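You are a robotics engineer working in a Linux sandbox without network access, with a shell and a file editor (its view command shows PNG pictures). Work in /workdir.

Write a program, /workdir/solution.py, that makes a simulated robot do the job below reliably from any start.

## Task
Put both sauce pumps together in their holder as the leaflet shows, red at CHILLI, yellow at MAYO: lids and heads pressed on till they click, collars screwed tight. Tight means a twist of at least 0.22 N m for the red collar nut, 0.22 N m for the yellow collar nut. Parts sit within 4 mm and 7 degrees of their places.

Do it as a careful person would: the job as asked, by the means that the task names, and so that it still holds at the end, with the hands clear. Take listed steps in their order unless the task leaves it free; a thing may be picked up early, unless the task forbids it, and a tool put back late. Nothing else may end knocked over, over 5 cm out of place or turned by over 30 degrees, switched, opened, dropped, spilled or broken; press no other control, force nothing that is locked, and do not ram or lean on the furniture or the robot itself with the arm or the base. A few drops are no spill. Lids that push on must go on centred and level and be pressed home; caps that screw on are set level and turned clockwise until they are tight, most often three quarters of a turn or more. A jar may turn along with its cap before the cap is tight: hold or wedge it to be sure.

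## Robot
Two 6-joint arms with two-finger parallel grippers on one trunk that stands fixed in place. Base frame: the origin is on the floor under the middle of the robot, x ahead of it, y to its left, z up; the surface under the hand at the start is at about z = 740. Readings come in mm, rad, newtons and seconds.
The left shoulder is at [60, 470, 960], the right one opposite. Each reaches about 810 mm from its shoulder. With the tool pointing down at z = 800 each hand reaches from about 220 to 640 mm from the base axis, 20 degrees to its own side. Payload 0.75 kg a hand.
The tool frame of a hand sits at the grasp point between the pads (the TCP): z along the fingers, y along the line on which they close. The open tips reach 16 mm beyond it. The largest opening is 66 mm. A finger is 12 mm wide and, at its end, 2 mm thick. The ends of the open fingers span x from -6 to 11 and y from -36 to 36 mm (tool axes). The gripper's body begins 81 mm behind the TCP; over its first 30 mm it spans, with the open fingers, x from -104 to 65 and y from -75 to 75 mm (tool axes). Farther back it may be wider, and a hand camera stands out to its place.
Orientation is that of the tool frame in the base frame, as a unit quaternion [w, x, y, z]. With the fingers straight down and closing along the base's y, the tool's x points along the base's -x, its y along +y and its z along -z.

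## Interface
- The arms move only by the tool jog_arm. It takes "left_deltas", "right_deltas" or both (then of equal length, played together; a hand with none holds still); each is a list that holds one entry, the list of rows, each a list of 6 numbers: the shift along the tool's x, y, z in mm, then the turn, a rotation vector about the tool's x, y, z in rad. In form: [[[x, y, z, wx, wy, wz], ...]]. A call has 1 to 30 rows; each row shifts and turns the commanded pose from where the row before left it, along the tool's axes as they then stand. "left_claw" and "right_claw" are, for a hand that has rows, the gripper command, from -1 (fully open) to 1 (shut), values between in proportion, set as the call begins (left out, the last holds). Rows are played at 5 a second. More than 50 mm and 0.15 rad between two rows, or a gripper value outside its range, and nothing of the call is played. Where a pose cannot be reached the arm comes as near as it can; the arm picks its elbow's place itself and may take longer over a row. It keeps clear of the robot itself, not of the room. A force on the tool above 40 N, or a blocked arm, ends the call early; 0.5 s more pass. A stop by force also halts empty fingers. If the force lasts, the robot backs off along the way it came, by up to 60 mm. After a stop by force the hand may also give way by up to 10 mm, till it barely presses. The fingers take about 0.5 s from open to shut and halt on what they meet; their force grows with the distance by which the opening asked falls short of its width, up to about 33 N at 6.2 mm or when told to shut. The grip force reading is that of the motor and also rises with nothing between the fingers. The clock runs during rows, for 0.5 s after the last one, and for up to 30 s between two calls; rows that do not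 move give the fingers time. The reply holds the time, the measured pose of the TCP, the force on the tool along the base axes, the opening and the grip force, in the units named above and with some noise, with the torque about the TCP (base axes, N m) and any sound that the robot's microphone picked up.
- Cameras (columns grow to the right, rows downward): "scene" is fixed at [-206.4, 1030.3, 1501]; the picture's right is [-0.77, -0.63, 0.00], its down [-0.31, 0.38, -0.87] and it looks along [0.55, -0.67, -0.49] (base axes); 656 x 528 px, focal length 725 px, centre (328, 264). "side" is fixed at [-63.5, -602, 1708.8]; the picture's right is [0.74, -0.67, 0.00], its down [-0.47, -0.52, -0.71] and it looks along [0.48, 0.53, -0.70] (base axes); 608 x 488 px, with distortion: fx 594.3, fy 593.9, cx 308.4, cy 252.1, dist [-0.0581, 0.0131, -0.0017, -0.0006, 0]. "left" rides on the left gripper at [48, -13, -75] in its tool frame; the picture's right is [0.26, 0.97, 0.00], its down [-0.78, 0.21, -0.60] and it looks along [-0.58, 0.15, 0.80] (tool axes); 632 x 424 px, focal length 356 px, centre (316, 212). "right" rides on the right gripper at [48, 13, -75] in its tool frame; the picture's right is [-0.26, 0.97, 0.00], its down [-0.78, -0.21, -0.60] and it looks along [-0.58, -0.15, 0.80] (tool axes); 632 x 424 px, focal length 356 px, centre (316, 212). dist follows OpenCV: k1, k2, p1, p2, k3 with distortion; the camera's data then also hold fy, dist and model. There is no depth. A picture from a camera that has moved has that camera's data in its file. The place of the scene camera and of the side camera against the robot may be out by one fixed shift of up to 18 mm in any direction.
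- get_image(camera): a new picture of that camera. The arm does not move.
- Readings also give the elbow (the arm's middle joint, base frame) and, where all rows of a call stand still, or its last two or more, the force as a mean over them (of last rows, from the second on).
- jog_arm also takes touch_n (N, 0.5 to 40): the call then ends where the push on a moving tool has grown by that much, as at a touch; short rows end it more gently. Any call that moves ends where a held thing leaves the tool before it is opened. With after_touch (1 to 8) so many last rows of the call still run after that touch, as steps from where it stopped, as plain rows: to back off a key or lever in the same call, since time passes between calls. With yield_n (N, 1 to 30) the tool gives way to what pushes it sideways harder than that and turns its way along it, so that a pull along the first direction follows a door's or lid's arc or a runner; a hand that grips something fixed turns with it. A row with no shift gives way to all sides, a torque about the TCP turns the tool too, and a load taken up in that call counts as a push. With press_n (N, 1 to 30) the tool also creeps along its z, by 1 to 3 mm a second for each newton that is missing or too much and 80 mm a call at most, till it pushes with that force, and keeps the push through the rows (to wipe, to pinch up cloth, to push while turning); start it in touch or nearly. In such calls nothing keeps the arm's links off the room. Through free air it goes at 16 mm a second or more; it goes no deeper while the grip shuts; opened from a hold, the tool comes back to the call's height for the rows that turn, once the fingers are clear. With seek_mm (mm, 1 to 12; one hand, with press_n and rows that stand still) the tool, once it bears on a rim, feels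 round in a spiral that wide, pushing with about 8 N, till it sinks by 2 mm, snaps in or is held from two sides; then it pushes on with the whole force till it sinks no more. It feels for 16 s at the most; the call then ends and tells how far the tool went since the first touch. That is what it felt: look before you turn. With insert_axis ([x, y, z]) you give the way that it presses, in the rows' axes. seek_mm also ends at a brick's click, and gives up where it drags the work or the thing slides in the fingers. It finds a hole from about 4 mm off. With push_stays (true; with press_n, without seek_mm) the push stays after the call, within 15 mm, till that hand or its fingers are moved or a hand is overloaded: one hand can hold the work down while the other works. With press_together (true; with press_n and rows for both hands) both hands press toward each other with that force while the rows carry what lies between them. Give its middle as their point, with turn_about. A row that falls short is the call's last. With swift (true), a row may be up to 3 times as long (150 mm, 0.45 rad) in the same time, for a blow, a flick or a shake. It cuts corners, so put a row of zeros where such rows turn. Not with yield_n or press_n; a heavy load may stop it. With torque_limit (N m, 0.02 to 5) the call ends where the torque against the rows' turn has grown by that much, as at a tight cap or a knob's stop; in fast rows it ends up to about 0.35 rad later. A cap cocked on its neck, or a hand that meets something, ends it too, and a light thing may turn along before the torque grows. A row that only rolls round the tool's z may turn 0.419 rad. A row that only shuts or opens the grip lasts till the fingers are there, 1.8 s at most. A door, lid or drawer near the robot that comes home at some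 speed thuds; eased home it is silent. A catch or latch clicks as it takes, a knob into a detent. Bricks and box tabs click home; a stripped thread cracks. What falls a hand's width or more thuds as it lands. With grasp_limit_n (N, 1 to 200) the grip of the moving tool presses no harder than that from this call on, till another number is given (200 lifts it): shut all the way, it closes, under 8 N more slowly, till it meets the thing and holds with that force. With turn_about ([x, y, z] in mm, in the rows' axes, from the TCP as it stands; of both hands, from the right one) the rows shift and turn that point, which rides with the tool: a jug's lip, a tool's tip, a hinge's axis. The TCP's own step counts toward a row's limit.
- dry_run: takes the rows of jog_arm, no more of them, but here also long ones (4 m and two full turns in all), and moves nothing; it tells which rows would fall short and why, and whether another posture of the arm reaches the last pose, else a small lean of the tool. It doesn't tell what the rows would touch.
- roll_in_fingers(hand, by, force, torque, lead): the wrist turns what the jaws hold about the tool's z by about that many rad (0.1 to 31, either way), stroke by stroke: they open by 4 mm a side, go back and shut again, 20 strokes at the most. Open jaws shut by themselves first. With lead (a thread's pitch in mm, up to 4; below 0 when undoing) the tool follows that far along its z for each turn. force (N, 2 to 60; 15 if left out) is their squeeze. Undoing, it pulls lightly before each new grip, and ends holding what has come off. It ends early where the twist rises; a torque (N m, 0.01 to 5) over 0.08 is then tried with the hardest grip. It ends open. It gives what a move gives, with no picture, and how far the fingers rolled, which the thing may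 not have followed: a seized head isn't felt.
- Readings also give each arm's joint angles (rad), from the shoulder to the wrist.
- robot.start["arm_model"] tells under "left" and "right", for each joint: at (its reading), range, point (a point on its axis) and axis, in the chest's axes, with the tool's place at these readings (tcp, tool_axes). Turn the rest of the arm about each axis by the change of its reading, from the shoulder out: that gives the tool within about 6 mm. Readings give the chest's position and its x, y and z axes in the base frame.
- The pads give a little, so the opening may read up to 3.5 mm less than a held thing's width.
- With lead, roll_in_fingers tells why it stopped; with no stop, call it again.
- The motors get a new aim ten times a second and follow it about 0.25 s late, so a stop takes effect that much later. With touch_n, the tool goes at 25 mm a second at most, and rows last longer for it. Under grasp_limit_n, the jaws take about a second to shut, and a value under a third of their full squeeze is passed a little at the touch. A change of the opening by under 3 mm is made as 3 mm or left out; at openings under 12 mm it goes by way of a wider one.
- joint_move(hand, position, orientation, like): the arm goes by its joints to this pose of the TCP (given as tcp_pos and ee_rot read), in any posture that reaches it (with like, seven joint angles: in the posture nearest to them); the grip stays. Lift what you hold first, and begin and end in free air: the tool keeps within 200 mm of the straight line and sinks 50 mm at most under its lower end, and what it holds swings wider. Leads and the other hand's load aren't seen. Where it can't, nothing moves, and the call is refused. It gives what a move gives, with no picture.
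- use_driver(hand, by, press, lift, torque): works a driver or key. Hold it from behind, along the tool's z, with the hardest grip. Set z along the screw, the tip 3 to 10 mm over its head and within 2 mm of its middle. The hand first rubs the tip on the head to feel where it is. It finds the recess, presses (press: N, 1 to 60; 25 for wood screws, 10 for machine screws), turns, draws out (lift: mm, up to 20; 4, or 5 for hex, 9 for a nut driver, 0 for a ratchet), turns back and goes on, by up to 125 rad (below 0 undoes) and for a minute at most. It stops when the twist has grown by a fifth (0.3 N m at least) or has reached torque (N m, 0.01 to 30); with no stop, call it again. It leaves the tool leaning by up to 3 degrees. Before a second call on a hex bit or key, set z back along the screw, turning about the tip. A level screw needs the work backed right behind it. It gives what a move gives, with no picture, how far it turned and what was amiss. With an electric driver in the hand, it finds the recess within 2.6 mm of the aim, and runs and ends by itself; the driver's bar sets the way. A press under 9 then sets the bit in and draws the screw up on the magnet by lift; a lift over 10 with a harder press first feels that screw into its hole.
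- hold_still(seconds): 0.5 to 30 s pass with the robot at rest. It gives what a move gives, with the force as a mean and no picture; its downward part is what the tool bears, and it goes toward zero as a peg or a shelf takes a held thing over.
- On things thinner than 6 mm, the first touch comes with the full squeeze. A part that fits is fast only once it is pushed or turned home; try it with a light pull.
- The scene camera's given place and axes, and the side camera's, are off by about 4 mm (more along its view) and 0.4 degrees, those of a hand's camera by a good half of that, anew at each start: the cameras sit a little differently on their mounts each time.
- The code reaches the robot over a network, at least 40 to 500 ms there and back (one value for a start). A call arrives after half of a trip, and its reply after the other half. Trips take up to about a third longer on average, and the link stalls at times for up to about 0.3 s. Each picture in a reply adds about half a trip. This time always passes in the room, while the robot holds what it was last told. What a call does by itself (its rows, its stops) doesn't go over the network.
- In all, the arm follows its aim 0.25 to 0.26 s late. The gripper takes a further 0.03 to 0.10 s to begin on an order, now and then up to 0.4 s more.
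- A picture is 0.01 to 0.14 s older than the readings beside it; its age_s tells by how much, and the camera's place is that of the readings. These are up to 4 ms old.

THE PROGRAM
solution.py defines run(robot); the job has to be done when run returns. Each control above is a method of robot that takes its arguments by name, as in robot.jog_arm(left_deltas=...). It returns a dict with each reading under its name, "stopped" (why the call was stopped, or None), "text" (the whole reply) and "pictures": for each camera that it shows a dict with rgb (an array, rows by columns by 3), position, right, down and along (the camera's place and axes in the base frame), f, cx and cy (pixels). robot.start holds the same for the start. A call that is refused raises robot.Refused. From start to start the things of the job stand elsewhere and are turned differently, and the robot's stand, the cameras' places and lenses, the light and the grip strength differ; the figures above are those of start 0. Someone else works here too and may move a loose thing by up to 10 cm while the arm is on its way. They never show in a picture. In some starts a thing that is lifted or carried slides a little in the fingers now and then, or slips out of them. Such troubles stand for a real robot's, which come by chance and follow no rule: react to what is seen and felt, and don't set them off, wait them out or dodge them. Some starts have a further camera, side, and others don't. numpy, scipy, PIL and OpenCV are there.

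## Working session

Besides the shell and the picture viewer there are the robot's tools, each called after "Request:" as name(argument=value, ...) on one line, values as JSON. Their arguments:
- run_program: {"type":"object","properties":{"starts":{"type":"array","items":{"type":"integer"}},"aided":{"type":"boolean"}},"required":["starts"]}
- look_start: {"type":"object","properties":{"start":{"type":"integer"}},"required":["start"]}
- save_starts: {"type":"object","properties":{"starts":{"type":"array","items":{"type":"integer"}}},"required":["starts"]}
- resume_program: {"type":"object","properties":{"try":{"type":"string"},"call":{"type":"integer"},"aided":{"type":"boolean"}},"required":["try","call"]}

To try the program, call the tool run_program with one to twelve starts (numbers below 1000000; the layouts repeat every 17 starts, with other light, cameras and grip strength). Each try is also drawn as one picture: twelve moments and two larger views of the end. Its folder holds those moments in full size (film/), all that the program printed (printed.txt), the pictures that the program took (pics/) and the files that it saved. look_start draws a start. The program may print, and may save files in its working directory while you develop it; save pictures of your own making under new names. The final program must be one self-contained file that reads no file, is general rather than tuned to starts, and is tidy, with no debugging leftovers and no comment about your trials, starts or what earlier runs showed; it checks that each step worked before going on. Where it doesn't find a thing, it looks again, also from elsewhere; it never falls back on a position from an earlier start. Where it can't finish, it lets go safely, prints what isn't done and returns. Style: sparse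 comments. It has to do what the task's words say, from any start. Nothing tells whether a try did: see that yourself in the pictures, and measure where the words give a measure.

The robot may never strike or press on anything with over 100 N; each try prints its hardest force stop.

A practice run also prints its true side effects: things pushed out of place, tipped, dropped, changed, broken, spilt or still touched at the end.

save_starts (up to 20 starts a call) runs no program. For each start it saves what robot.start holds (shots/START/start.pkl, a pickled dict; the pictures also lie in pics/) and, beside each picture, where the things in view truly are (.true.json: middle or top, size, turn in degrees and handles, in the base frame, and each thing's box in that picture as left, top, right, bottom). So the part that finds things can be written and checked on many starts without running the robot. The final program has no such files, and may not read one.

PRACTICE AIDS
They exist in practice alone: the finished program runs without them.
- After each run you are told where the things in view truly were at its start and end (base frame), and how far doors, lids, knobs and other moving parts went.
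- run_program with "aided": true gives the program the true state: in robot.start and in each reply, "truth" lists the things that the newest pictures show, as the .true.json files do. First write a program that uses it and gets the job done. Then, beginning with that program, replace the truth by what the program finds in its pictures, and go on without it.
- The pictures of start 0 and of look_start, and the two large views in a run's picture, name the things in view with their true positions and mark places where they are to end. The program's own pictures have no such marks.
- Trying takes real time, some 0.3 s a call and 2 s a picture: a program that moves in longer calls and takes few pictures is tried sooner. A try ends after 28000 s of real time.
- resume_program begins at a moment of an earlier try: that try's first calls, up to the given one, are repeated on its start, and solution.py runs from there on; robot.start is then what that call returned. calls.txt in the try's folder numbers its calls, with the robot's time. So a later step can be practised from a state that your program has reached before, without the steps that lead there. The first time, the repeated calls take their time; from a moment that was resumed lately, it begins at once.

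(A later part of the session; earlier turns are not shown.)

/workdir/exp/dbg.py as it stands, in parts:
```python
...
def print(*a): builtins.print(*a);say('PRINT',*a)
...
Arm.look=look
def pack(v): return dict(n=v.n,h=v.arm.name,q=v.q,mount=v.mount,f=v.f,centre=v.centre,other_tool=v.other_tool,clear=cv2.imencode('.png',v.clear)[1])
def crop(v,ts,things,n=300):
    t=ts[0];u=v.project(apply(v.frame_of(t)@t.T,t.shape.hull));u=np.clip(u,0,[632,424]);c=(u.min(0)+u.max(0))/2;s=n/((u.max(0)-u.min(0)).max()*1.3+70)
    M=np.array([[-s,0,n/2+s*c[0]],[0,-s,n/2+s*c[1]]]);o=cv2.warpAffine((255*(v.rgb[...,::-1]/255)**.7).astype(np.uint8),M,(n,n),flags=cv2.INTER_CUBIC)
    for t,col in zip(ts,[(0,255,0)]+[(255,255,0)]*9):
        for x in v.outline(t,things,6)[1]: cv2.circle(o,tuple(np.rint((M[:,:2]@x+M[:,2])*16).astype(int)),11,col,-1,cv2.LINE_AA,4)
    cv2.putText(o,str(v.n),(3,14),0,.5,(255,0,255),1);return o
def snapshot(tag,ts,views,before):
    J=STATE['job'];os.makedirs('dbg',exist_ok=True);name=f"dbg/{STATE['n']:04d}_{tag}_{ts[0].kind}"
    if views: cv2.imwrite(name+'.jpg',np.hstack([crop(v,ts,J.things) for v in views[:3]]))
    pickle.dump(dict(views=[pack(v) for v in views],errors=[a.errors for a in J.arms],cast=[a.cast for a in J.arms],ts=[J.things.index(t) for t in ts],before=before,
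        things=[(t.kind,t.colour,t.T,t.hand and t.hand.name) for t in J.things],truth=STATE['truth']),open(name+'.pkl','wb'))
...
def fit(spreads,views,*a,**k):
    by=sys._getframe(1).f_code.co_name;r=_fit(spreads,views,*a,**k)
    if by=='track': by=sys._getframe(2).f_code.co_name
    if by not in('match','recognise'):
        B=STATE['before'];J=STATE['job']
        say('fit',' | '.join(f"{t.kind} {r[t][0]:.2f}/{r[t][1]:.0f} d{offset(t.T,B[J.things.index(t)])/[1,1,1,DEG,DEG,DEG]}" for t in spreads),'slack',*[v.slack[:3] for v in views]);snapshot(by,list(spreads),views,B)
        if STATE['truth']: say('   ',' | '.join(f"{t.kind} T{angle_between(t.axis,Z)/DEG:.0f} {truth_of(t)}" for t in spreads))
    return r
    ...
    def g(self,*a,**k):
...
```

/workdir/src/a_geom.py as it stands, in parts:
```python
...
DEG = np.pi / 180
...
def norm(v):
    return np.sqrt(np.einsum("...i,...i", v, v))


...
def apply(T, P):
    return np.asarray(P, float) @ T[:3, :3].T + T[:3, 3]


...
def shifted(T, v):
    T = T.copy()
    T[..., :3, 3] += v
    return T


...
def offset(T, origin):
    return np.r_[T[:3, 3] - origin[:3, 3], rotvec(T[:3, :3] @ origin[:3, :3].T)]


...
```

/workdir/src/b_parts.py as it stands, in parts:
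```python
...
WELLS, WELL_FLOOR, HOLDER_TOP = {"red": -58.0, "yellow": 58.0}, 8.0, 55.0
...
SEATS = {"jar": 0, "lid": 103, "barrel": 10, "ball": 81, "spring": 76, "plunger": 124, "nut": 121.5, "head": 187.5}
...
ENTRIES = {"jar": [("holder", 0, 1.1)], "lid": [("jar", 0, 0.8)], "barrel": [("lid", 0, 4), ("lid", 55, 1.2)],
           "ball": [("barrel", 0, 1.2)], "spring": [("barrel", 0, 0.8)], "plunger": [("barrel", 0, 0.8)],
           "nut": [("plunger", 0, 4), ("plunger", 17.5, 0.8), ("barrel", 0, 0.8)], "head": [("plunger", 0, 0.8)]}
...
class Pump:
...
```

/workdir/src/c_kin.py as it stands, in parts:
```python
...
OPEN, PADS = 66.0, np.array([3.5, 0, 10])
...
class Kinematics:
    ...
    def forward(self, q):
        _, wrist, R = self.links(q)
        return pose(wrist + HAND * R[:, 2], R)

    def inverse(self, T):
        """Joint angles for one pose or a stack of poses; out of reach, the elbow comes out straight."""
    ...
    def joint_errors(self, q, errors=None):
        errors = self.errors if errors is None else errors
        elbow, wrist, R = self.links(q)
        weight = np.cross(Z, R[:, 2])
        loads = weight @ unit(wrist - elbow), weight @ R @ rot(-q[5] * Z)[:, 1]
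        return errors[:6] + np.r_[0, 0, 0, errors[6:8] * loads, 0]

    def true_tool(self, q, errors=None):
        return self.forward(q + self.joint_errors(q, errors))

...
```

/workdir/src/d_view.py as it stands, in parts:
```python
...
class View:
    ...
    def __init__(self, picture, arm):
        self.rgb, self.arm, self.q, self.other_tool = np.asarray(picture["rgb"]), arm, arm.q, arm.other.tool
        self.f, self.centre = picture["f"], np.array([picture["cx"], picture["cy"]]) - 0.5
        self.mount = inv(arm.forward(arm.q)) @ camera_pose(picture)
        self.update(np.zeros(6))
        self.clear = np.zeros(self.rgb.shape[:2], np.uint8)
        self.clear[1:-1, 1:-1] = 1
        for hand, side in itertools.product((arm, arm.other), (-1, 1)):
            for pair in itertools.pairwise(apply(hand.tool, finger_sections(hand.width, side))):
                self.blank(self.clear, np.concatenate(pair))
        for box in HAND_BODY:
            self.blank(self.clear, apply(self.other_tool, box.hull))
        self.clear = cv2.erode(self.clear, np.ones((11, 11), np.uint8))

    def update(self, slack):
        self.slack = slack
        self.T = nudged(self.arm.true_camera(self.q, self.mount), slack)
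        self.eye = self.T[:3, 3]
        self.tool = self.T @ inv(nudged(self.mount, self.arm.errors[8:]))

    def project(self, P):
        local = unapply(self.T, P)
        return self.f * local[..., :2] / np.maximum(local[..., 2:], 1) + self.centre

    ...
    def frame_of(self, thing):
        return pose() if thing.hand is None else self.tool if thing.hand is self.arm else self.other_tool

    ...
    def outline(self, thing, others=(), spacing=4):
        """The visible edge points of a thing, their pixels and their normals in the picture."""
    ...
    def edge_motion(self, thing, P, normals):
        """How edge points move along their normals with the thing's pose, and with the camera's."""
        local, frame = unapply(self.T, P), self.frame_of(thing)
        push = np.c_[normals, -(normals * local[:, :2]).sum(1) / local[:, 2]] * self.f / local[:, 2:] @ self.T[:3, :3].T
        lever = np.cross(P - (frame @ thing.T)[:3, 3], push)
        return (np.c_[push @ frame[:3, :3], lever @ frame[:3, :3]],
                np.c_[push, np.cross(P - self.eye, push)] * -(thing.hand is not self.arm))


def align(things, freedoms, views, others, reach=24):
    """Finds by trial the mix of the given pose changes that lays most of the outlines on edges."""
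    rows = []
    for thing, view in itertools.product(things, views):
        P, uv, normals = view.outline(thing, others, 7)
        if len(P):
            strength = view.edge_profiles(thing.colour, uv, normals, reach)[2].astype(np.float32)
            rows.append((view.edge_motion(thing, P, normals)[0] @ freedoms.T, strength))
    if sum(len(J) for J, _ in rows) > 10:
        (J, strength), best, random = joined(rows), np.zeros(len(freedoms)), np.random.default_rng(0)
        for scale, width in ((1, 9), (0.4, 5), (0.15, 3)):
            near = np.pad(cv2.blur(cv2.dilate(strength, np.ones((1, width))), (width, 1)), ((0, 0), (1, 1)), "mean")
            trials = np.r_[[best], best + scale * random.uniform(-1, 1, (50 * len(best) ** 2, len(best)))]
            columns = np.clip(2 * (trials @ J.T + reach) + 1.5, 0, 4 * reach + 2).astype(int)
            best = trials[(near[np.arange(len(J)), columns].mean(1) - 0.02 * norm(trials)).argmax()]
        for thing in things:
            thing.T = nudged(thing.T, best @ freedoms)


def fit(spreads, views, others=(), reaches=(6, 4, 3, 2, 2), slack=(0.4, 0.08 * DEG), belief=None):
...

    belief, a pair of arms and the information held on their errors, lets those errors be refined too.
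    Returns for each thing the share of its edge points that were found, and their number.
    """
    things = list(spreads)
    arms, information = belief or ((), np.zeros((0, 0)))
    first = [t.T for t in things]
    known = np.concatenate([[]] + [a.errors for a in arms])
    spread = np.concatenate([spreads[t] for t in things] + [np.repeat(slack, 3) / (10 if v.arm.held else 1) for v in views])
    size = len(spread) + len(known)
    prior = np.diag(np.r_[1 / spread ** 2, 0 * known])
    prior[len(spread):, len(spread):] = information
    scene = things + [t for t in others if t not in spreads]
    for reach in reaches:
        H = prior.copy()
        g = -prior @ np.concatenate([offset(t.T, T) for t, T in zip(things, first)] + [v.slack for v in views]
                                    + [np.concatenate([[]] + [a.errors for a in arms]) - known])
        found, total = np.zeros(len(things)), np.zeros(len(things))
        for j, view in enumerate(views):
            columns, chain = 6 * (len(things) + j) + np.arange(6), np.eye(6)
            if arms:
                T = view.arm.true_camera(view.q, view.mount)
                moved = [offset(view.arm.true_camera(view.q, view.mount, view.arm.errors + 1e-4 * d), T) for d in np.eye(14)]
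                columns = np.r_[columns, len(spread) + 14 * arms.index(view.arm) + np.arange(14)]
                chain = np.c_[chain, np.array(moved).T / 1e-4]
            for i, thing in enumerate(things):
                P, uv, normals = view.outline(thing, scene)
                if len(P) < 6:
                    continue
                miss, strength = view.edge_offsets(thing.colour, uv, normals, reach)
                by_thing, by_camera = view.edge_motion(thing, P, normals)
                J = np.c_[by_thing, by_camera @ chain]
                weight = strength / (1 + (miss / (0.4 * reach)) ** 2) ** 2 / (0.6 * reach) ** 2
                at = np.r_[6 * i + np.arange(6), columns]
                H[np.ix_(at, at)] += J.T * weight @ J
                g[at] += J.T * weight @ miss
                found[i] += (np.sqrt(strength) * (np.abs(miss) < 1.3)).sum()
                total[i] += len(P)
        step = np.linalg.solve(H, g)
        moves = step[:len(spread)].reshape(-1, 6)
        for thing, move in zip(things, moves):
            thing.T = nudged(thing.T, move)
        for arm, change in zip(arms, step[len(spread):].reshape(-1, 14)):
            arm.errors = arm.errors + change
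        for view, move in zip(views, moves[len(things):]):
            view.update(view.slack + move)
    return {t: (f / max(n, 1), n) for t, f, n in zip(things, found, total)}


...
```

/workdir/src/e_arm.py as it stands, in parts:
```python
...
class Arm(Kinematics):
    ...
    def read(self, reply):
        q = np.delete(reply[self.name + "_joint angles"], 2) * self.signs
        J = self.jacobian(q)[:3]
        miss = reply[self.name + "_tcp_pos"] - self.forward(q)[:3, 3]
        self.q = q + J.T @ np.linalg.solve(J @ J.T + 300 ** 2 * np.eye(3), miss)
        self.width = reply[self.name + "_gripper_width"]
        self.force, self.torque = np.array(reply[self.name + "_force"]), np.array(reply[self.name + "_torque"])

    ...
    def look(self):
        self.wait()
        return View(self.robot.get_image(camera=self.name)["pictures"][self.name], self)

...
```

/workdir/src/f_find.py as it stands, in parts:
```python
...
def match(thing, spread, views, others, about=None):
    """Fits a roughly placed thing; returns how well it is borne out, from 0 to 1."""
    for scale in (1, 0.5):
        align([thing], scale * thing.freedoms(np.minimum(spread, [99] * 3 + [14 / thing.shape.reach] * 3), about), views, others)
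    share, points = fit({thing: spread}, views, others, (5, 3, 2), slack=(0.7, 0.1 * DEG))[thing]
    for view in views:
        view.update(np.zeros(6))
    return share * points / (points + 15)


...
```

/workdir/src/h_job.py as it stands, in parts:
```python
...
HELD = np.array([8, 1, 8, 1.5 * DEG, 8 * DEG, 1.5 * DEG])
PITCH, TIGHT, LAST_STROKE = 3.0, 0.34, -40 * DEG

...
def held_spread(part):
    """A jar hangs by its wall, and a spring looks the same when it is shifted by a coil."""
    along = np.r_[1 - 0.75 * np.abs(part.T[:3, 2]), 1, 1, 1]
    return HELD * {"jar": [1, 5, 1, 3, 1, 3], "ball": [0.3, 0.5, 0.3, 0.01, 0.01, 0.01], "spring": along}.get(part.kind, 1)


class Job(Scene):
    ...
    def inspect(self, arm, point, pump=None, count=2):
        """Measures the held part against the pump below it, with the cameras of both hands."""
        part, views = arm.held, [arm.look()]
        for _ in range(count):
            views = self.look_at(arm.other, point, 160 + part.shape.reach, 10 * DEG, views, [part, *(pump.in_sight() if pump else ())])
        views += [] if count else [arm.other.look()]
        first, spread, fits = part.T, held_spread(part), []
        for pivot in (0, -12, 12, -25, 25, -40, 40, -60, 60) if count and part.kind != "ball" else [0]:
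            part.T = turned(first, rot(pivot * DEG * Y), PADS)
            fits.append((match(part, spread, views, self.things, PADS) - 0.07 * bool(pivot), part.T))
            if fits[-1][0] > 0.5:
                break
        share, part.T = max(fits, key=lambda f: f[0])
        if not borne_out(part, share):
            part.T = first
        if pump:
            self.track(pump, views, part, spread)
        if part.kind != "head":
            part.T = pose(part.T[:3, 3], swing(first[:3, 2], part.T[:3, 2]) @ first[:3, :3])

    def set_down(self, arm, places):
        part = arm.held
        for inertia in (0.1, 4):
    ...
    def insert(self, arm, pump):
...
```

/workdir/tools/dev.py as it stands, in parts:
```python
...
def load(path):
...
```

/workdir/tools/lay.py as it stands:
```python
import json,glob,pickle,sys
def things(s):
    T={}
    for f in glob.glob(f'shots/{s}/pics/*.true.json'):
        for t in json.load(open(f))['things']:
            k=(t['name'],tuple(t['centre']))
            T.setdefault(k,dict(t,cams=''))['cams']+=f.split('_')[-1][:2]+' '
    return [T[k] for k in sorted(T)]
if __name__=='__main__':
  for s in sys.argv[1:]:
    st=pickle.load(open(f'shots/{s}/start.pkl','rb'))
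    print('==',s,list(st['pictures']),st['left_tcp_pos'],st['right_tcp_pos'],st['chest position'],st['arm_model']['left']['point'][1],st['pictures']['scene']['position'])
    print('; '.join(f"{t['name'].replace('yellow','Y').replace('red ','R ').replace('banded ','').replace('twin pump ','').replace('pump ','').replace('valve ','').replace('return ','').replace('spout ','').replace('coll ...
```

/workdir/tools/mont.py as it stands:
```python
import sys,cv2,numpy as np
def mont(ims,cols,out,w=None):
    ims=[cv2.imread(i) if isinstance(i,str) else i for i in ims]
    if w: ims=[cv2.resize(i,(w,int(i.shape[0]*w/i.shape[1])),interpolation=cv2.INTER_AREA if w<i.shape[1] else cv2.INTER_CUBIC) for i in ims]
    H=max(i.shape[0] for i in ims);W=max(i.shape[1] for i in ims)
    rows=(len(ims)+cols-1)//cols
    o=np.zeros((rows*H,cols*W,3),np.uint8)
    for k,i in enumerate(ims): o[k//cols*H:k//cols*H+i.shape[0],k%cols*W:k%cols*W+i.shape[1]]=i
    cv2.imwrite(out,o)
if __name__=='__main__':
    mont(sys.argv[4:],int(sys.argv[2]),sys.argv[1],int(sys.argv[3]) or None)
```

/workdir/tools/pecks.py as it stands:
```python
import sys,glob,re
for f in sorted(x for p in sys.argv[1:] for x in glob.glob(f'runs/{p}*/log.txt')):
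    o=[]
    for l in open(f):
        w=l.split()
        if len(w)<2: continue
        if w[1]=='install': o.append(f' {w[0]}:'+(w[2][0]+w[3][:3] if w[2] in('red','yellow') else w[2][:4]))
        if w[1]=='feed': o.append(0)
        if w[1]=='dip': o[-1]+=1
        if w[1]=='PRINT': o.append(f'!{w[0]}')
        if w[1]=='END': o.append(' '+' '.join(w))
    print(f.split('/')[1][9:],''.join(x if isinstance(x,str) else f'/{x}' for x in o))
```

```bash
cd /workdir && cat tools/dev.py tools/dbgm.py; ls runs | tail -8; python3 tools/pecks.py 035; ls runs/035_start3/dbg | head -60
```

```text
import sys,glob,pickle,time
sys.path.insert(0,'tools')
for _f in sorted(glob.glob('src/[a-z]_*.py')): exec(compile(open(_f).read(),_f,'exec'))
from mont import mont
from lay import things as lay_things
np.set_printoptions(suppress=True,linewidth=170,precision=2)
def truth_things(ts):
    out=[]
    for t in ts:
        k=t['name'].split()[-1];c=t['name'].split()[0];c=c if c in('red','yellow') else 'grey'
        if t['tilt']>10 and k!='ball': continue
        R=rot(t['yaw']*DEG*Z);p=np.array(t['centre'])-R@SHAPES[k].middle
        p[2]=t['foot_top_z'][0] if k!='ball' else p[2]
        out.append(Thing(k,c,pose(p,R)))
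    return out
def draw(v,things,s=1,mask=True):
    o=cv2.resize(v.rgb[...,::-1],None,fx=s,fy=s,interpolation=cv2.INTER_CUBIC)
    if mask: cv2.drawContours(o,[c*s for c in cv2.findContours(v.clear,cv2.RETR_LIST,cv2.CHAIN_APPROX_SIMPLE)[0]],-1,(255,0,255))
    for t in things:
        for u in v.outline(t,things)[1]: cv2.circle(o,tuple(np.rint(((u+.5)*s-.5)*16).astype(int)),10 if s<3 else 16,(0,255,0),-1,cv2.LINE_AA,4)
    return o
def crop(v,t,things,n=400):
    u=v.project(apply(v.frame_of(t)@t.T,t.shape.hull));c=(u.min(0)+u.max(0))/2;s=n/((u.max(0)-u.min(0)).max()*1.05+10)
    M=np.array([[-s,0,n/2+s*c[0]],[0,-s,n/2+s*c[1]]]);o=cv2.warpAffine(v.rgb[...,::-1].copy(),M,(n,n),flags=cv2.INTER_CUBIC)
    for x in v.outline(t,things,5)[1]: cv2.circle(o,tuple(np.rint((M[:,:2]@x+M[:,2])*16).astype(int)),14,(0,255,0),-1,cv2.LINE_AA,4)
    return o
def mkarms():
    A={'left':Kinematics((60,470,960)),'right':Kinematics((60,-470,960))}
    for n,a in A.items(): a.cast=np.zeros(2);a.name=n;a.held=None;a.width=66;a.claim=[];a.side=np.sign(a.shoulder[1]);a.other=A['left' if n=='right' else 'right']
    return A
def canon(side,j):
    s=-1 if side=='left' else 1
    return np.array([s*j[0],j[1],j[3],s*j[4],j[5],s*j[6]])
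def shots(run,cal=2):
    A=mkarms();(A['left'].errors,A['right'].errors),_=pickle.load(open(f'runs/cal{cal}.pkl','rb'))
    out=[]
    for s in pickle.load(open(f'runs/{run}/shots.pkl','rb')):
        v=View(s['im'],A[s['h']],s['q'],s['w']);v.truth=s['truth'];v.tag=s['tag'];out.append(v)
    return out
def tt(v,kind,near):
    T=[t for t in truth_things(v.truth) if t.kind not in('tray','leaflet')]
    return min((t for t in T if t.kind==kind),key=lambda t:norm(t.middle-near)),T
def survey_views(s,errors=None):
    A=mkarms();arms=list(A.values())
    if errors is not None: arms[0].errors,arms[1].errors=errors
    S=pickle.load(open(glob.glob(f'runs/*_start{s}/shots.pkl')[0],'rb'))[:20]
    return arms,[mkview(A,x) for x in S]
def mkview(A,x):
    a=A[x['h']];a.q,a.width,a.other.q,a.other.width=x['q'],x['w'],x['q2'],x.get('w2',66);return View(x['im'],a)
SC=np.r_[[DEG]*8,1,1,1,[DEG]*3]
def scene(s):
    e,c,T=pickle.load(open(f'runs/scene{s}.pkl','rb'))
    st=pickle.load(open('shots/2/start.pkl','rb'))
    class Rb: start=st
    L,R=Arm(Rb,'left'),Arm(Rb,'right');L.other,R.other=R,L;L.errors,R.errors=e;L.cast,R.cast=c
    S=Scene([L,R]);S.things=[Thing(*t) for t in T]
    for t in S.all('ball'): t.T=t.T@pose(7*Z)
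    for a in S.arms: a.q=a.joints_for(S.home(a))
    return S
def load(path):
    D=pickle.load(open(path,'rb'));A=mkarms();d=path.split('dbg/')[0];V=[]
    for a,e,c in zip(A.values(),D['errors'],D['cast']): a.errors,a.cast=e,c
    K=[]
    for k,c,T,h in D['things']:
        t=Thing(k,c,T);K.append(t)
        if h: t.hand=A[h];A[h].held=t
    for p in D['views']:
        v=View.__new__(View);v.__dict__.update(p);v.arm=A[p['h']];v.arm.q=v.q;v.clear=cv2.imdecode(p['clear'],0);v.update(np.zeros(6))
        v.rgb=cv2.imread(picfile(d,p['n']))[...,::-1].copy();V.append(v)
    return V,K,[K[i] for i in D['ts']],D
def picfile(d,n):
    calls=[int(l.split()[0]) for l in open(d+'calls.txt') if 'get_image' in l]
    files=sorted((f for f in glob.glob(d+'pics/*.png') if '/000_' not in f),key=lambda f:int(f.split('/')[-1].split('_')[0]))
    return dict(zip(calls[::-1],files[::-1]))[n]
import sys,glob,cv2,numpy as np
# dbgm.py cols pattern... : montage of debug strips
cols=int(sys.argv[1]);f=[x for p in sys.argv[2:] for x in sorted(glob.glob(p))][:24]
ims=[]
for x in f:
    i=cv2.imread(x)
    for k in range(0,i.shape[1],300):
        c=i[:,k:k+300].copy()
        if k==0: cv2.putText(c,x.split('start')[1].replace('/dbg/',' ')[:-4],(3,294),0,.45,(0,255,255),1)
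        ims.append(c)
ims+=[0*ims[0]]*(-len(ims)%cols)
cv2.imwrite('/workdir/view/a.png',np.vstack([np.hstack(ims[k:k+cols]) for k in range(0,len(ims),cols)]))
sv111.pkl
sv112.pkl
sv113.pkl
sv114.pkl
sv115.pkl
sv116.pkl
sv117.pkl
sv118.pkl
0  85:rjar/1 139:yjar/1 196:rlid/1 260:ylid/1 323:barr!329/3/1 445:barr/1/1 508:ball/3 569:ball/1 625:spri!683!683/3 753:spri/2 803:rplu/1!885 885 END t=1294 cpu=87 mem=276
11  86:rjar/1 140:yjar/1 195:rlid/20!410/1 450:ylid/4 542:barr/1/1 601:barr/1/1 659:ball/1 713:ball/1 767:spri/2 826:spri/1 890:rplu/1 982:yplu/2 1046:rnut/1/1/1!2153 2641:ynut/1/1/1!2840!2852 2852 END t=3664 cpu=181 mem=274
12  86:rjar/1 143:yjar/1 194:rlid/1 250:ylid/1 308:barr/1/1 360:barr/1/1 411:ball!434/1 487:ball/1 534:spri!559!559/4 663:spri/1 707:rplu/1!804 804 END t=1247 cpu=86 mem=275
3  85:rjar/9 203:yjar/1 254:rlid/20!467/20!665/1 745:ylid/4 837:barr/1/1 894:barr/1/1 994:ball/1 1047:ball/2 1108:spri!1128!1128 1128 END t=1604 cpu=98 mem=286
5  85:rjar/1 127:yjar/1!163!331/1 408:rlid/1 471:ylid!514/3 606:barr/2/1 727:barr!734 734 END t=1153 cpu=83 mem=279
9  85:rjar/2 136:yjar/1 187:rlid/3 263:ylid!280/8 446:barr/1/1 505:barr/1/1 569:ball/2 626:ball/1 684:spri/4 746:spri/1 805:rplu/1 850:yplu/2 953:rnut/1/1/1!1234!1269!1302 1302 END t=1768 cpu=111 mem=280
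0091_confirm_jar.jpg
0091_confirm_jar.pkl
0108_inspect_jar.jpg
0108_inspect_jar.pkl
0137_inspect_jar.jpg
0137_inspect_jar.pkl
0177_inspect_jar.jpg
0177_inspect_jar.pkl
0195_inspect_jar.jpg
0195_inspect_jar.pkl
0203_check_seat_jar.jpg
0203_check_seat_jar.pkl
0203_confirm_jar.jpg
0203_confirm_jar.pkl
0210_confirm_jar.jpg
0210_confirm_jar.pkl
0231_inspect_jar.jpg
0231_inspect_jar.pkl
0243_inspect_jar.jpg
0243_inspect_jar.pkl
0254_check_seat_jar.jpg
0254_check_seat_jar.pkl
0254_confirm_jar.jpg
0254_confirm_jar.pkl
0261_confirm_lid.jpg
0261_confirm_lid.pkl
0285_inspect_lid.jpg
0285_inspect_lid.pkl
0318_inspect_lid.jpg
0318_inspect_lid.pkl
0363_inspect_lid.jpg
0363_inspect_lid.pkl
0405_inspect_lid.jpg
0405_inspect_lid.pkl
0451_inspect_lid.jpg
0451_inspect_lid.pkl
0485_inspect_lid.jpg
0485_inspect_lid.pkl
0516_inspect_lid.jpg
0516_inspect_lid.pkl
0562_inspect_lid.jpg
0562_inspect_lid.pkl
0607_inspect_lid.jpg
0607_inspect_lid.pkl
0656_inspect_lid.jpg
0656_inspect_lid.pkl
0688_confirm_lid.jpg
0688_confirm_lid.pkl
0717_inspect_lid.jpg
0717_inspect_lid.pkl
0734_inspect_lid.jpg
0734_inspect_lid.pkl
0745_check_seat_lid.jpg
0745_check_seat_lid.pkl
0745_confirm_lid.jpg
0745_confirm_lid.pkl
0752_confirm_lid.jpg
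0752_confirm_lid.pkl
0778_inspect_lid.jpg
0778_inspect_lid.pkl
```

```bash
cd /workdir && cat src/c_kin.py | sed -n 1,82p; grep -n "def \|^class " src/a_geom.py; python3 - <<'E'
import pickle
D=pickle.load(open('runs/035_start3/dbg/0285_inspect_lid.pkl','rb'))
for t in D['truth']:
    if 'red' in t['name']: print(t)
E
```

```text
# ---------------------------------------------------------------- arm and hand model

UPPER_ARM, FOREARM, HAND = np.array([59.55, 0, 300]), 300.0, 199.8
JOINT_LOW = np.array([-160, -60, 27, -158, 12, -158]) * DEG
JOINT_HIGH = np.array([160, 67, 160, 158, 122, 158]) * DEG
OPEN, PADS = 66.0, np.array([3.5, 0, 10])
# Sections of a finger: z, its x range, and its inner and outer y beyond half the opening.
FINGER = np.array([(16.5, 0, 8.5, 0, 1.5), (0, -8, 11, 1.4, 8.5), (-20, -17, 15, 3.1, 17), (-33, -23, 19, 4.2, 22),
                   (-41, -26, 27, 4.9, 24.5), (-50, -30, 29.5, 5.7, 26.5), (-59, -26, 25, 6.5, 27), (-75, -22, 19, 6.5, 27)])
HAND_BODY = [Box((-25, -76, -102), (18, 76, -74)), Box((18, -36, -125), (68, 36, -70)),
             Box((-112, -25, -138), (-35, 25, -92)), Box((-40, -32, -230), (30, 32, -100))]
SHAPES["hand"] = Shape(*HAND_BODY, Box((-30, -60, -75), (30, 60, -20)), Box((-17, -45, -20), (15, 45, 17)))
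SHAPES["fist"] = Shape(*HAND_BODY, Box((-30, -27, -75), (30, 27, -20)), Box((-17, -17, -20), (15, 17, 0)), Box((-8, -9, 0), (11, 9, 17)))
SHAPES["forearm"] = Shape(tube(0, 45, -30, FOREARM))
SHAPES["trunk"] = Shape(Box((-500, -700, 0), (180, 700, 840)))


def finger_sections(width, side):
    return np.array([[(x, side * (width / 2 + y), z) for x in (x0, x1) for y in (y0, y1)] for z, x0, x1, y0, y1 in FINGER])


class Kinematics:
    """One arm. errors: six joint offsets, two sags under the hand's weight, six for the camera's mount."""

    SPREAD = np.r_[np.array([1, 0.5, 0.5, 3, 3, 3, 0.2, 0.2]) * DEG, [1.5] * 3, [0.2 * DEG] * 3]

    def __init__(self, shoulder):
        self.shoulder = np.asarray(shoulder, float)
        self.errors, self.q = np.zeros(14), np.zeros(6)

    @property
    def tool(self):
        return self.true_tool(self.q)

    def links(self, q):
        upper = rot(q[0] * Z) @ rot(q[1] * Y)
        fore = upper @ rot(q[2] * Y)
        elbow = self.shoulder + upper @ UPPER_ARM
        return elbow, elbow + FOREARM * fore[:, 2], fore @ rot(q[3] * Z) @ rot(q[4] * Y) @ rot(q[5] * Z)

    def forward(self, q):
        _, wrist, R = self.links(q)
        return pose(wrist + HAND * R[:, 2], R)

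    def inverse(self, T):
        """Joint angles for one pose or a stack of poses; out of reach, the elbow comes out straight."""
        x, y, z = np.moveaxis(T[..., :3, 3] - HAND * T[..., :3, 2] - self.shoulder, -1, 0)
        upper, crook = norm(UPPER_ARM), np.arctan2(UPPER_ARM[0], UPPER_ARM[2])
        bend = np.arccos(np.clip((x * x + y * y + z * z - upper ** 2 - FOREARM ** 2) / (2 * upper * FOREARM), -1, 1))
        rise = np.arctan2(np.hypot(x, y), z) - np.arctan2(FOREARM * np.sin(bend), upper + FOREARM * np.cos(bend))
        yaw, pitch = np.arctan2(y, x), np.asarray(rise + bend)[..., None]
        side = heading(yaw + np.pi / 2)
        along = heading(yaw) * np.sin(pitch) + Z * np.cos(pitch)
        M = np.stack([np.cross(side, along), side, along], -2) @ T[..., :3, :3]
        return np.stack([yaw, rise - crook, bend + crook, np.arctan2(M[..., 1, 2], M[..., 0, 2]),
                         np.arccos(np.clip(M[..., 2, 2], -1, 1)), np.arctan2(M[..., 2, 1], -M[..., 2, 0])], -1)

    def strain(self, T):
        """A cost for coming near the joints' limits, infinite beyond them."""
        q = self.inverse(T) - self.errors[:6]
        margin = np.minimum(q - JOINT_LOW, JOINT_HIGH - q) / DEG
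        return np.where(margin > 0, np.exp(-np.abs(margin) / [8, 3, 12, 8, 8, 8]), np.inf) @ [1, 1, 2.5, 1, 1, 1]

    def joint_errors(self, q, errors=None):
        errors = self.errors if errors is None else errors
        elbow, wrist, R = self.links(q)
        weight = np.cross(Z, R[:, 2])
        loads = weight @ unit(wrist - elbow), weight @ R @ rot(-q[5] * Z)[:, 1]
        return errors[:6] + np.r_[0, 0, 0, errors[6:8] * loads, 0]

    def true_tool(self, q, errors=None):
        return self.forward(q + self.joint_errors(q, errors))

    def true_camera(self, q, mount, errors=None):
        errors = self.errors if errors is None else errors
        return self.true_tool(q, errors) @ nudged(mount, errors[8:])

    def jacobian(self, q):
        T = self.forward(q)
        return np.array([offset(self.forward(q + 1e-4 * d), T) for d in np.eye(6)]).T / 1e-4
27:def norm(v):
31:def unit(v):
35:def rot(v):
39:def yaws(degrees):
43:def rotvec(R):
47:def heading(angle):
51:def bearing(v):
55:def wrap(angle):
59:def angle_between(a, b):
63:def swing(a, b):
68:def pose(p=(0, 0, 0), R=None):
76:def inv(T):
80:def apply(T, P):
84:def unapply(T, P):
88:def shifted(T, v):
94:def turned(T, R, about):
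98:def nudged(T, d):
102:def offset(T, origin):
106:def separation(a, b):
111:def grid(*axes):
115:def line_points(a, b, step):
120:def circle_points(r, z, step):
125:def joined(pairs):
129:class Lathe:
132:    def __init__(self, profile, rims=None):
150:    def edges(self, eye, step):
160:    def hit(self, eye, rays):
178:    def distance(self, P):
186:class Box:
187:    def __init__(self, low, high):
193:    def edges(self, eye, step):
196:    def hit(self, eye, rays):
201:    def distance(self, P):
206:class Sphere:
209:    def __init__(self, radius):
213:    def edges(self, eye, step):
221:    def hit(self, eye, rays):
226:    def distance(self, P):
230:class Shape:
233:    def __init__(self, *solids):
239:    def edges(self, eye, step):
248:    def hit(self, eye, rays):
251:    def distance(self, P):
255:class Bored(Shape):
258:    def hit(self, eye, rays):
270:    def distance(self, P):
278:def tube(inner, outer, foot, top):
{'name': 'red banded jar', 'centre': [435.0, -91.0, 803.0], 'size': [84.0, 84.0, 110.0], 'yaw': -145.0, 'tilt': 0, 'foot_top_z': [748.0, 858.0]}
{'name': 'red plunger', 'centre': [616.0, -325.0, 786.0], 'size': [22.0, 22.0, 76.0], 'yaw': -90.0, 'tilt': 0, 'foot_top_z': [748.0, 824.0]}
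{'name': 'red jar lid', 'centre': [435.0, -91.0, 896.0], 'size': [88.0, 88.0, 28.0], 'yaw': -93.0, 'tilt': 0, 'foot_top_z': [882.0, 910.0]}
{'name': 'red collar nut', 'centre': [516.0, 433.0, 759.0], 'size': [52.0, 52.0, 23.0], 'yaw': -90.0, 'tilt': 0, 'foot_top_z': [748.0, 771.0]}
{'name': 'red spout head', 'centre': [433.0, 228.0, 753.0], 'size': [36.0, 75.0, 27.0], 'yaw': 57.0, 'tilt': 0, 'foot_top_z': [740.0, 767.0]}
```

```bash
cd /workdir && rm -rf src_bak2 && cp -r src src_bak2 && python3 - <<'E'
import sys
sys.path.insert(0,'tools'); from sub import sub
sub('src/c_kin.py','''    """One arm. errors: six joint offsets, two sags under the hand's weight, six for the camera's mount."""
''','''    """One arm. errors: six joint offsets, two sags under the hand's weight, six for the camera's mount.

    drift is what is left of the hand's error at the place where it is fitting a part.
    """
''')
sub('src/c_kin.py','self.errors, self.q = np.zeros(14), np.zeros(6)','self.errors, self.drift, self.q = np.zeros(14), np.zeros(3), np.zeros(6)')
sub('src/c_kin.py','return self.forward(q + self.joint_errors(q, errors))','return shifted(self.forward(q + self.joint_errors(q, errors)), self.drift)')
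sub('src/e_arm.py','''        q = self.inverse(T)
        return q - self.joint_errors(q)''','''        q = self.inverse(shifted(T, -self.drift))
        return q - self.joint_errors(q)''')
sub('src/d_view.py','self.rgb, self.arm, self.q, self.other_tool = np.asarray(picture["rgb"]), arm, arm.q, arm.other.tool','self.rgb, self.arm, self.q, self.other_q = np.asarray(picture["rgb"]), arm, arm.q, arm.other.q')
sub('src/d_view.py','''        self.eye = self.T[:3, 3]
''','''        self.eye, self.other_tool = self.T[:3, 3], self.arm.other.true_tool(self.other_q)
''')
sub('src/d_view.py','''        """How edge points move along their normals with the thing's pose, and with the camera's."""''','''        """How edge points move along their normals with the thing's pose, the camera's, and a loaded hand's drift."""''')
sub('src/d_view.py','''                np.c_[push, np.cross(P - self.eye, push)] * -(thing.hand is not self.arm))''','''                np.c_[push, np.cross(P - self.eye, push)] * -(thing.hand is not self.arm),
                push * (bool(thing.hand) - bool(self.arm.held)))''')
sub('src/d_view.py','''    spread = np.concatenate([spreads[t] for t in things] + [np.repeat(slack, 3) / (10 if v.arm.held else 1) for v in views])
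''','''    spread = np.concatenate([spreads[t] for t in things] + [np.repeat(slack, 3) / (10 if v.arm.held else 1) for v in views] + [[1.5] * 3])
    loaded = {t.hand for t in things if t.hand}
''')
sub('src/d_view.py','''                                    + [np.concatenate([[]] + [a.errors for a in arms]) - known])''','''                                    + [sum((a.drift for a in loaded), 0 * Z), np.concatenate([[]] + [a.errors for a in arms]) - known])''')
sub('src/d_view.py','''                by_thing, by_camera = view.edge_motion(thing, P, normals)
                J = np.c_[by_thing, by_camera @ chain]''','''                by_thing, by_camera, by_drift = view.edge_motion(thing, P, normals)
                J = np.c_[by_thing, by_camera @ chain, by_drift * bool(loaded)]''')
sub('src/d_view.py','at = np.r_[6 * i + np.arange(6), columns]','at = np.r_[6 * i + np.arange(6), columns, len(spread) - 3 + np.arange(3)]')
sub('src/d_view.py','''        moves = step[:len(spread)].reshape(-1, 6)
''','''        moves = step[:len(spread) - 3].reshape(-1, 6)
        for arm in loaded:
            arm.drift = arm.drift + step[len(spread) - 3:len(spread)]
''')
sub('src/h_job.py','''        views += [] if count else [arm.other.look()]
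        first, spread, fits = part.T, held_spread(part), []
        for pivot in (0, -12, 12, -25, 25, -40, 40, -60, 60) if count and part.kind != "ball" else [0]:
''','''        self.measure(part, views if count else [*views, arm.other.look()], pump, PIVOTS if count and part.kind != "ball" else [0])

    def measure(self, part, views, pump, pivots):
        """The first view is that of the hand that holds the part."""
        arm, first, spread, fits = part.hand, part.T, held_spread(part), []
        drift = arm.drift
        for pivot in pivots:
''')
sub('src/h_job.py','''            fits.append((match(part, spread, views, self.things, PADS) - 0.07 * bool(pivot), part.T))
''','''            fits.append((match(part, spread, views, self.things, PADS) - 0.07 * bool(pivot), part.T))
            arm.drift = drift
            reset(views)
''')
sub('src/h_job.py','''            part.T = first
        if pump:''','''            part.T = first
        if STAGE:
            match(part, spread / 3, views[:1], self.things, PADS)
            in_hand = part.T
            align([part], 4 * np.eye(3, 6), views[1:], self.things)
            arm.drift, part.T = arm.drift + (part.place - arm.tool @ in_hand)[:3, 3], in_hand
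            reset(views)
        if pump:''')
sub('src/h_job.py','PITCH, TIGHT','PIVOTS = (0, -12, 12, -25, 25, -40, 40, -60, 60)\nSTAGE = 1\nPITCH, TIGHT')
sub('src/d_view.py','''def align(''','''def reset(views):
    for view in views:
        view.update(np.zeros(6))


def align(''')
sub('src/d_view.py','''    for view in views:
        view.update(np.zeros(6))
    return H /''','''    reset(views)
    return H /''')
sub('src/f_find.py','''    for view in views:
        view.update(np.zeros(6))
    return share''','''    reset(views)
    return share''')
sub('src/f_find.py','''        for view in views:
            view.update(np.zeros(6))
''','''        reset(views)
''')
sub('tools/dev.py',"v.arm.q=v.q;v.clear=cv2.imdecode(p['clear'],0);v.update(np.zeros(6))","""v.arm.q=v.q;v.clear=cv2.imdecode(p['clear'],0)
        if 'other_q' not in p:
            o=v.arm.other;q0=q=o.inverse(p['other_tool'])
            for _ in range(4): q=q0-o.joint_errors(q)
            v.other_q=q
        v.arm.other.q=v.other_q;v.update(np.zeros(6))""")
sub('tools/dev.py',"a.errors,a.cast=e,c\n    K=[]","a.errors,a.cast=e,c\n    for a,e in zip(A.values(),D.get('drift',())): a.drift=e\n    K=[]")
sub('exp/dbg.py','other_tool=v.other_tool','other_q=v.other_q')
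sub('exp/dbg.py',"cast=[a.cast for a in J.arms],","cast=[a.cast for a in J.arms],drift=[a.drift for a in J.arms],")
E
cat > tools/insp.py <<'E'
# insp.py glob... : re-measure saved inspections offline
exec(open('tools/dev.py').read())
np.set_printoptions(precision=1,suppress=True)
for a in sys.argv[1:]:
    if '=' in a: exec(a)
files=[f for p in sys.argv[1:] if '=' not in p for f in sorted(glob.glob(p))]
R={}
_fit=fit
def fit(*a,**k):
    r=_fit(*a,**k);R['r']=r;return r
def tru(D,t):
    c=[x for x in D['truth'] or [] if x['name'].endswith(t.kind) and (t.colour not in WELLS or x['name'].startswith(t.colour))]
    return min((np.array(x['centre'])-t.middle for x in c),key=norm) if c else np.full(3,np.nan)
tiles=[];S=[]
for f in files:
    V,K,ts,D=load(f)
    if len(ts)<2 or not ts[0].hand: continue
    part=ts[0];g=next(t for t in ts[1:] if t.kind==ENTRIES[part.kind][0][0])
    old=tru(D,part)-tru(D,g);oldT=part.place;oldg=g.T
    for t,T in zip(K,D['before']): t.T=T
    J=Job.__new__(Job);J.things=K;J.holder=ts[1];J.arms=[V[0].arm,V[0].arm.other]
    p=Pump('red',J.holder);p.parts={t.kind:t for t in ts[2:]};J.pumps=[p];b=part.T
    t0=time.time()
    try: J.measure(part,V,p,PIVOTS if len(V)>2 and part.kind!='ball' else [0])
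    except Trouble as e: print(e)
    new=tru(D,part)-tru(D,g);r=R['r'];S.append((part.kind,len(V),r[part][0],r[g][0],norm(old[:2]),norm(new[:2])))
    if globals().get('Q',0)<1: print(f.split('start')[1].replace('/dbg/',' ').replace('_inspect','')[:-4],len(V),' '.join(f'{r[t][0]:.2f}' for t in (part,g)),'old',old,'new',new,'dr',part.hand.drift,'piv',offset(part.T,b)[3:]/DEG)
    if globals().get('PIC'):
        for v in V:
            o=crop(v,part,K,300);tiles.append(o)
for k in SEATS:
    for n in (2,3):
        s=np.array([x[2:] for x in S if x[0]==k and x[1]==n])
        if len(s): print(k,n,len(s),'share %.3f %.3f  err old %.2f new %.2f'%tuple(np.nanmean(s,0)),'max %.1f %.1f'%tuple(np.nanmax(s[:,2:],0)))
if tiles:
    c=PIC;tiles+=[0*tiles[0]]*(-len(tiles)%c);cv2.imwrite('view/a.png',np.vstack([np.hstack(tiles[k:k+c]) for k in range(0,len(tiles),c)]))
E
time python3 tools/insp.py 'runs/035*/dbg/*inspect_lid.pkl'; python3 tools/insp.py 'runs/035*/dbg/*inspect_lid.pkl' STAGE=0 Q=1
```

```text
0 0230_lid 3 0.73 0.83 old [ 0.4 -0.8 -0.2] new [ 0.5 -1.4 -0.3] dr [-0.1  0.9  0.3] piv [-0.5  0.7  0.4]
0 0247_lid 2 0.73 0.77 old [-0.6  0.2 -0.2] new [-2.  -0.9  0.6] dr [ 0.5  1.4 -0.5] piv [-0.2  1.2  0.2]
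0 0292_lid 3 0.80 0.89 old [ 1.2  0.8 -0.7] new [ 0.9  1.1 -0.5] dr [ 0.8 -0.7 -0.5] piv [-0.1  1.2  0.1]
0 0307_lid 2 0.81 0.84 old [ 1.6  0.4 -0.5] new [0.4 0.3 1.3] dr [ 0.4 -0.7 -1.5] piv [ 0.6  1.1 -0.3]
11 0223_lid 3 0.66 0.80 old [ 0.3  0.3 -0.4] new [ 0.2  0.1 -0.5] dr [0.5 0.8 0.7] piv [ 0.1 -0.6  0.1]
11 0264_lid 3 0.62 0.78 old [ 1.4  0.5 -0.7] new [ 1.1  0.3 -0.8] dr [0.4 0.4 0.3] piv [0.1 0.2 0.1]
11 0308_lid 3 0.66 0.83 old [2.3 1.2 0.5] new [1.6 1.2 0.5] dr [0.7 0.  0. ] piv [0.3 0.9 0.2]
11 0347_lid 3 0.68 0.80 old [0.  0.  0.2] new [-0.3 -0.1  0.1] dr [1.4 0.4 0.1] piv [-0.4 -1.1 -0.3]
11 0396_lid 3 0.65 0.75 old [ 0.1  1.3 -0.5] new [-0.4  1.1 -0.5] dr [0.8 0.6 0.1] piv [-0.  -0.8 -0. ]
11 0426_lid 3 0.68 0.79 old [ 0.6  0.6 -0.1] new [ 0.5  0.3 -0.3] dr [0.6 0.8 0.9] piv [ 0.1 -0.1  0.1]
11 0439_lid 2 0.65 0.89 old [0.9 2.1 0.7] new [0.7 1.8 0.8] dr [-0.2  0.2  0.3] piv [ 0. -2. -0.]
11 0483_lid 3 0.66 0.71 old [-0.6 -0.6 -0.3] new [-0.2  0.3 -0. ] dr [ 0.4 -1.7 -1.2] piv [ 0.1  1.2 -0. ]
11 0516_lid 3 0.70 0.70 old [-0.1 -1.  -0.5] new [ 0.4 -1.1  0. ] dr [-0.  -1.  -1.6] piv [ 0.5 -0.1 -0.2]
11 0532_lid 2 0.80 0.89 old [-0.2  0.8 -1.2] new [-0.3  0.8 -0.6] dr [ 0.5 -1.5 -0.9] piv [ 0.6  1.6 -0.3]
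12 0223_lid 3 0.72 0.81 old [-0.2 -0.7  0.1] new [-0.2 -0.5  0.1] dr [ 0.8  0.8 -0.4] piv [-0.7  1.2  0.6]
12 0239_lid 2 0.78 0.87 old [ 2.1  0.4 -0.4] new [1.2 0.1 0.2] dr [ 0.4  1.  -0.7] piv [-0.   1.7 -0. ]
12 0283_lid 3 0.76 0.88 old [ 0.2  0.8 -0. ] new [ 0.2  0.9 -0.1] dr [ 0.6 -0.4  0.4] piv [ 0.4  1.2 -0.2]
12 0296_lid 2 0.87 0.92 old [2.7 1.  0.2] new [2.7 1.  0.3] dr [-0.2  0.3 -0.4] piv [ 0.1  1.9 -0.1]
3 0285_lid 3 0.75 0.86 old [ 1.8 -2.3  0.2] new [ 0.4 -1.2  0.3] dr [ 1.9 -0.8  0. ] piv [ 0.1  0.6 -0. ]
3 0318_lid 3 0.60 0.86 old [ 1.6 -2.  -0.5] new [ 2.5 -1.6 -0.4] dr [-0.4 -0.2 -0.1] piv [-0.2  0.2  0.1]
3 0363_lid 3 0.69 0.85 old [ 1.4 -0.7 -0.2] new [-0.6 -0.3 -0. ] dr [ 1.5 -0.9 -0.2] piv [-0.3 -0.1  0.1]
3 0405_lid 3 0.66 0.87 old [ 1.5 -1.2 -0.1] new [ 1.8 -1.9 -0.1] dr [ 0.3  0.5 -0. ] piv [ 0.1  0.9 -0. ]
3 0451_lid 3 0.63 0.87 old [ 1.9 -1.5 -0.1] new [ 2.1 -1.7 -0.2] dr [0.  0.3 0.2] piv [-0.3  1.2  0.2]
3 0485_lid 3 0.65 0.84 old [ 1.4 -1.6 -0.3] new [ 1.1 -1.9 -0.4] dr [ 1.2 -0.2  0.2] piv [ 0.1 -0.3 -0.1]
3 0516_lid 3 0.59 0.87 old [ 2.  -2.1 -0.2] new [ 2.  -2.  -0.1] dr [-0.1 -0.  -0.3] piv [-0.4  0.6  0.2]
3 0562_lid 3 0.71 0.85 old [ 1.1 -1.4  0.5] new [ 0.2 -0.9  0.6] dr [ 1.1 -0.6 -0.2] piv [-0.1 -0.6  0.1]
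3 0607_lid 3 0.58 0.87 old [ 1.9 -1.3  0.5] new [ 2.2 -1.5  0.7] dr [-0.4  0.2 -0.4] piv [ 0.1  0.4 -0.1]
3 0656_lid 3 0.72 0.86 old [ 0.5 -1.3 -0.3] new [-0.3 -0.7 -0.2] dr [ 1.2 -0.8 -0.1] piv [-0.2 -0.3  0.1]
3 0717_lid 3 0.73 0.89 old [-0.4 -0.3 -0.3] new [-0.6 -0.3 -0. ] dr [ 0.9 -0.2 -0.6] piv [-0.1  0.6  0. ]
3 0734_lid 2 0.78 0.94 old [ 0.3 -0.9 -0.2] new [ 0.1 -0.8  0.4] dr [-0.5  0.3 -0.7] piv [ 0.4  0.6 -0.1]
3 0778_lid 3 0.77 0.82 old [ 1.2  0.1 -0.1] new [0.5 0.1 0. ] dr [ 1.3 -0.7 -0.1] piv [ 0.   1.2 -0. ]
3 0807_lid 3 0.75 0.81 old [ 0.8 -0.1 -1. ] new [ 0.1 -2.3 -0.7] dr [ 1.9  0.7 -0.4] piv [-0.1  0.1  0.1]
3 0826_lid 2 0.72 0.83 old [ 1.9 -0.3 -0.7] new [0.9 1.2 0.7] dr [ 0.7 -1.6 -0.7] piv [ 0.4  0.2 -0.4]
5 0443_lid 3 0.66 0.60 old [ 0.3 -0.1  0.6] new [0.8 0.1 1. ] dr [-0.6 -0.3 -1. ] piv [-0.5  1.   0.1]
5 0459_lid 2 0.73 0.87 old [-1.  -0.8  0. ] new [ 0.1 -0.5  0.6] dr [-1.3 -0.5 -1. ] piv [ 0.1  1.4 -0. ]
5 0572_lid 3 0.76 0.66 old [ 0.1  0.7 -0.4] new [-0.3  1.  -0.1] dr [ 0.  -1.5 -0.5] piv [ 0.7 -0.3  0. ]
5 0596_lid 2 0.72 0.82 old [-0.6 -3.8  0.2] new [-1.3 -2.8  0.3] dr [ 0.5 -0.4 -0.5] piv [-0.  -0.1 -0. ]
9 0217_lid 3 0.78 0.88 old [-1.5  0.1  0.6] new [-1.2  0.1  0.3] dr [-0.6 -0.8  0.9] piv [-0.   0.1  0. ]
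9 0248_lid 2 0.73 0.87 old [-1.3  0.1  1.3] new [0.1 0.2 0.8] dr [-0.8 -0.1  0.3] piv [ 0.1  0.8 -0.1]
9 0374_lid 3 0.75 0.86 old [ 1.9 -0.5  0.3] new [ 1.9 -0.5  0.2] dr [ 0.4 -0.6  0.3] piv [-0.2 -0.3  0.1]
9 0399_lid 3 0.76 0.84 old [ 0.6 -1.6 -0.1] new [ 0.3 -1.1 -0.1] dr [ 0.4 -1.1  0.4] piv [ 0.1 -0.2 -0. ]
9 0435_lid 2 0.73 0.83 old [ 0.7 -0.4  1.7] new [ 0.6 -0.3  1.6] dr [0.4 0.3 0.3] piv [ 0.2 -1.3 -0.1]
lid 2 12 share 0.756 0.861  err old 1.71 new 1.37 max 3.8 3.1
lid 3 30 share 0.695 0.818  err old 1.44 new 1.35 max 2.9 2.9
lid 2 12 share 0.732 0.843  err old 1.71 new 1.53 max 3.8 3.8
lid 3 30 share 0.684 0.821  err old 1.44 new 1.33 max 2.9 2.8
real	0m27.168s
user	0m26.527s
sys	0m0.489s
```

```bash
cd /workdir && python3 - <<'E'
import sys
sys.path.insert(0,'tools'); from sub import sub
sub('tools/insp.py',"o=crop(v,part,K,300);tiles.append(o)","o=crop2(v,[part]+ts[1:],K,globals().get('N',500));tiles.append(o)")
sub('tools/dev.py',"def mkarms():","""def crop2(v,ts,things,n=500,pad=40):
    t=ts[0];u=v.project(apply(v.frame_of(t)@t.T,t.shape.hull));u=np.clip(u,0,[632,424]);c=(u.min(0)+u.max(0))/2;s=n/((u.max(0)-u.min(0)).max()*1.1+pad)
    M=np.array([[-s,0,n/2+s*c[0]],[0,-s,n/2+s*c[1]]]);o=cv2.warpAffine((255*(v.rgb[...,::-1]/255)**.7).astype(np.uint8),M,(n,n),flags=cv2.INTER_CUBIC)
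    for t,col in zip(ts,[(0,255,0)]+[(255,255,0)]*9):
        for x in v.outline(t,things,5)[1]: cv2.circle(o,tuple(np.rint((M[:,:2]@x+M[:,2])*16).astype(int)),13,col,-1,cv2.LINE_AA,4)
    return o
def mkarms():""")
E
python3 tools/insp.py 'runs/035_start3/dbg/0516*inspect_lid.pkl' 'runs/035_start9/dbg/0374*inspect_lid.pkl' PIC=3
```

```text
3 0516_lid 3 0.59 0.87 old [ 2.  -2.1 -0.2] new [ 2.  -2.  -0.1] dr [-0.1 -0.  -0.3] piv [-0.4  0.6  0.2]
9 0374_lid 3 0.75 0.86 old [ 1.9 -0.5  0.3] new [ 1.9 -0.5  0.2] dr [ 0.4 -0.6  0.3] piv [-0.2 -0.3  0.1]
lid 3 2 share 0.671 0.864  err old 2.42 new 2.41 max 2.9 2.8
```

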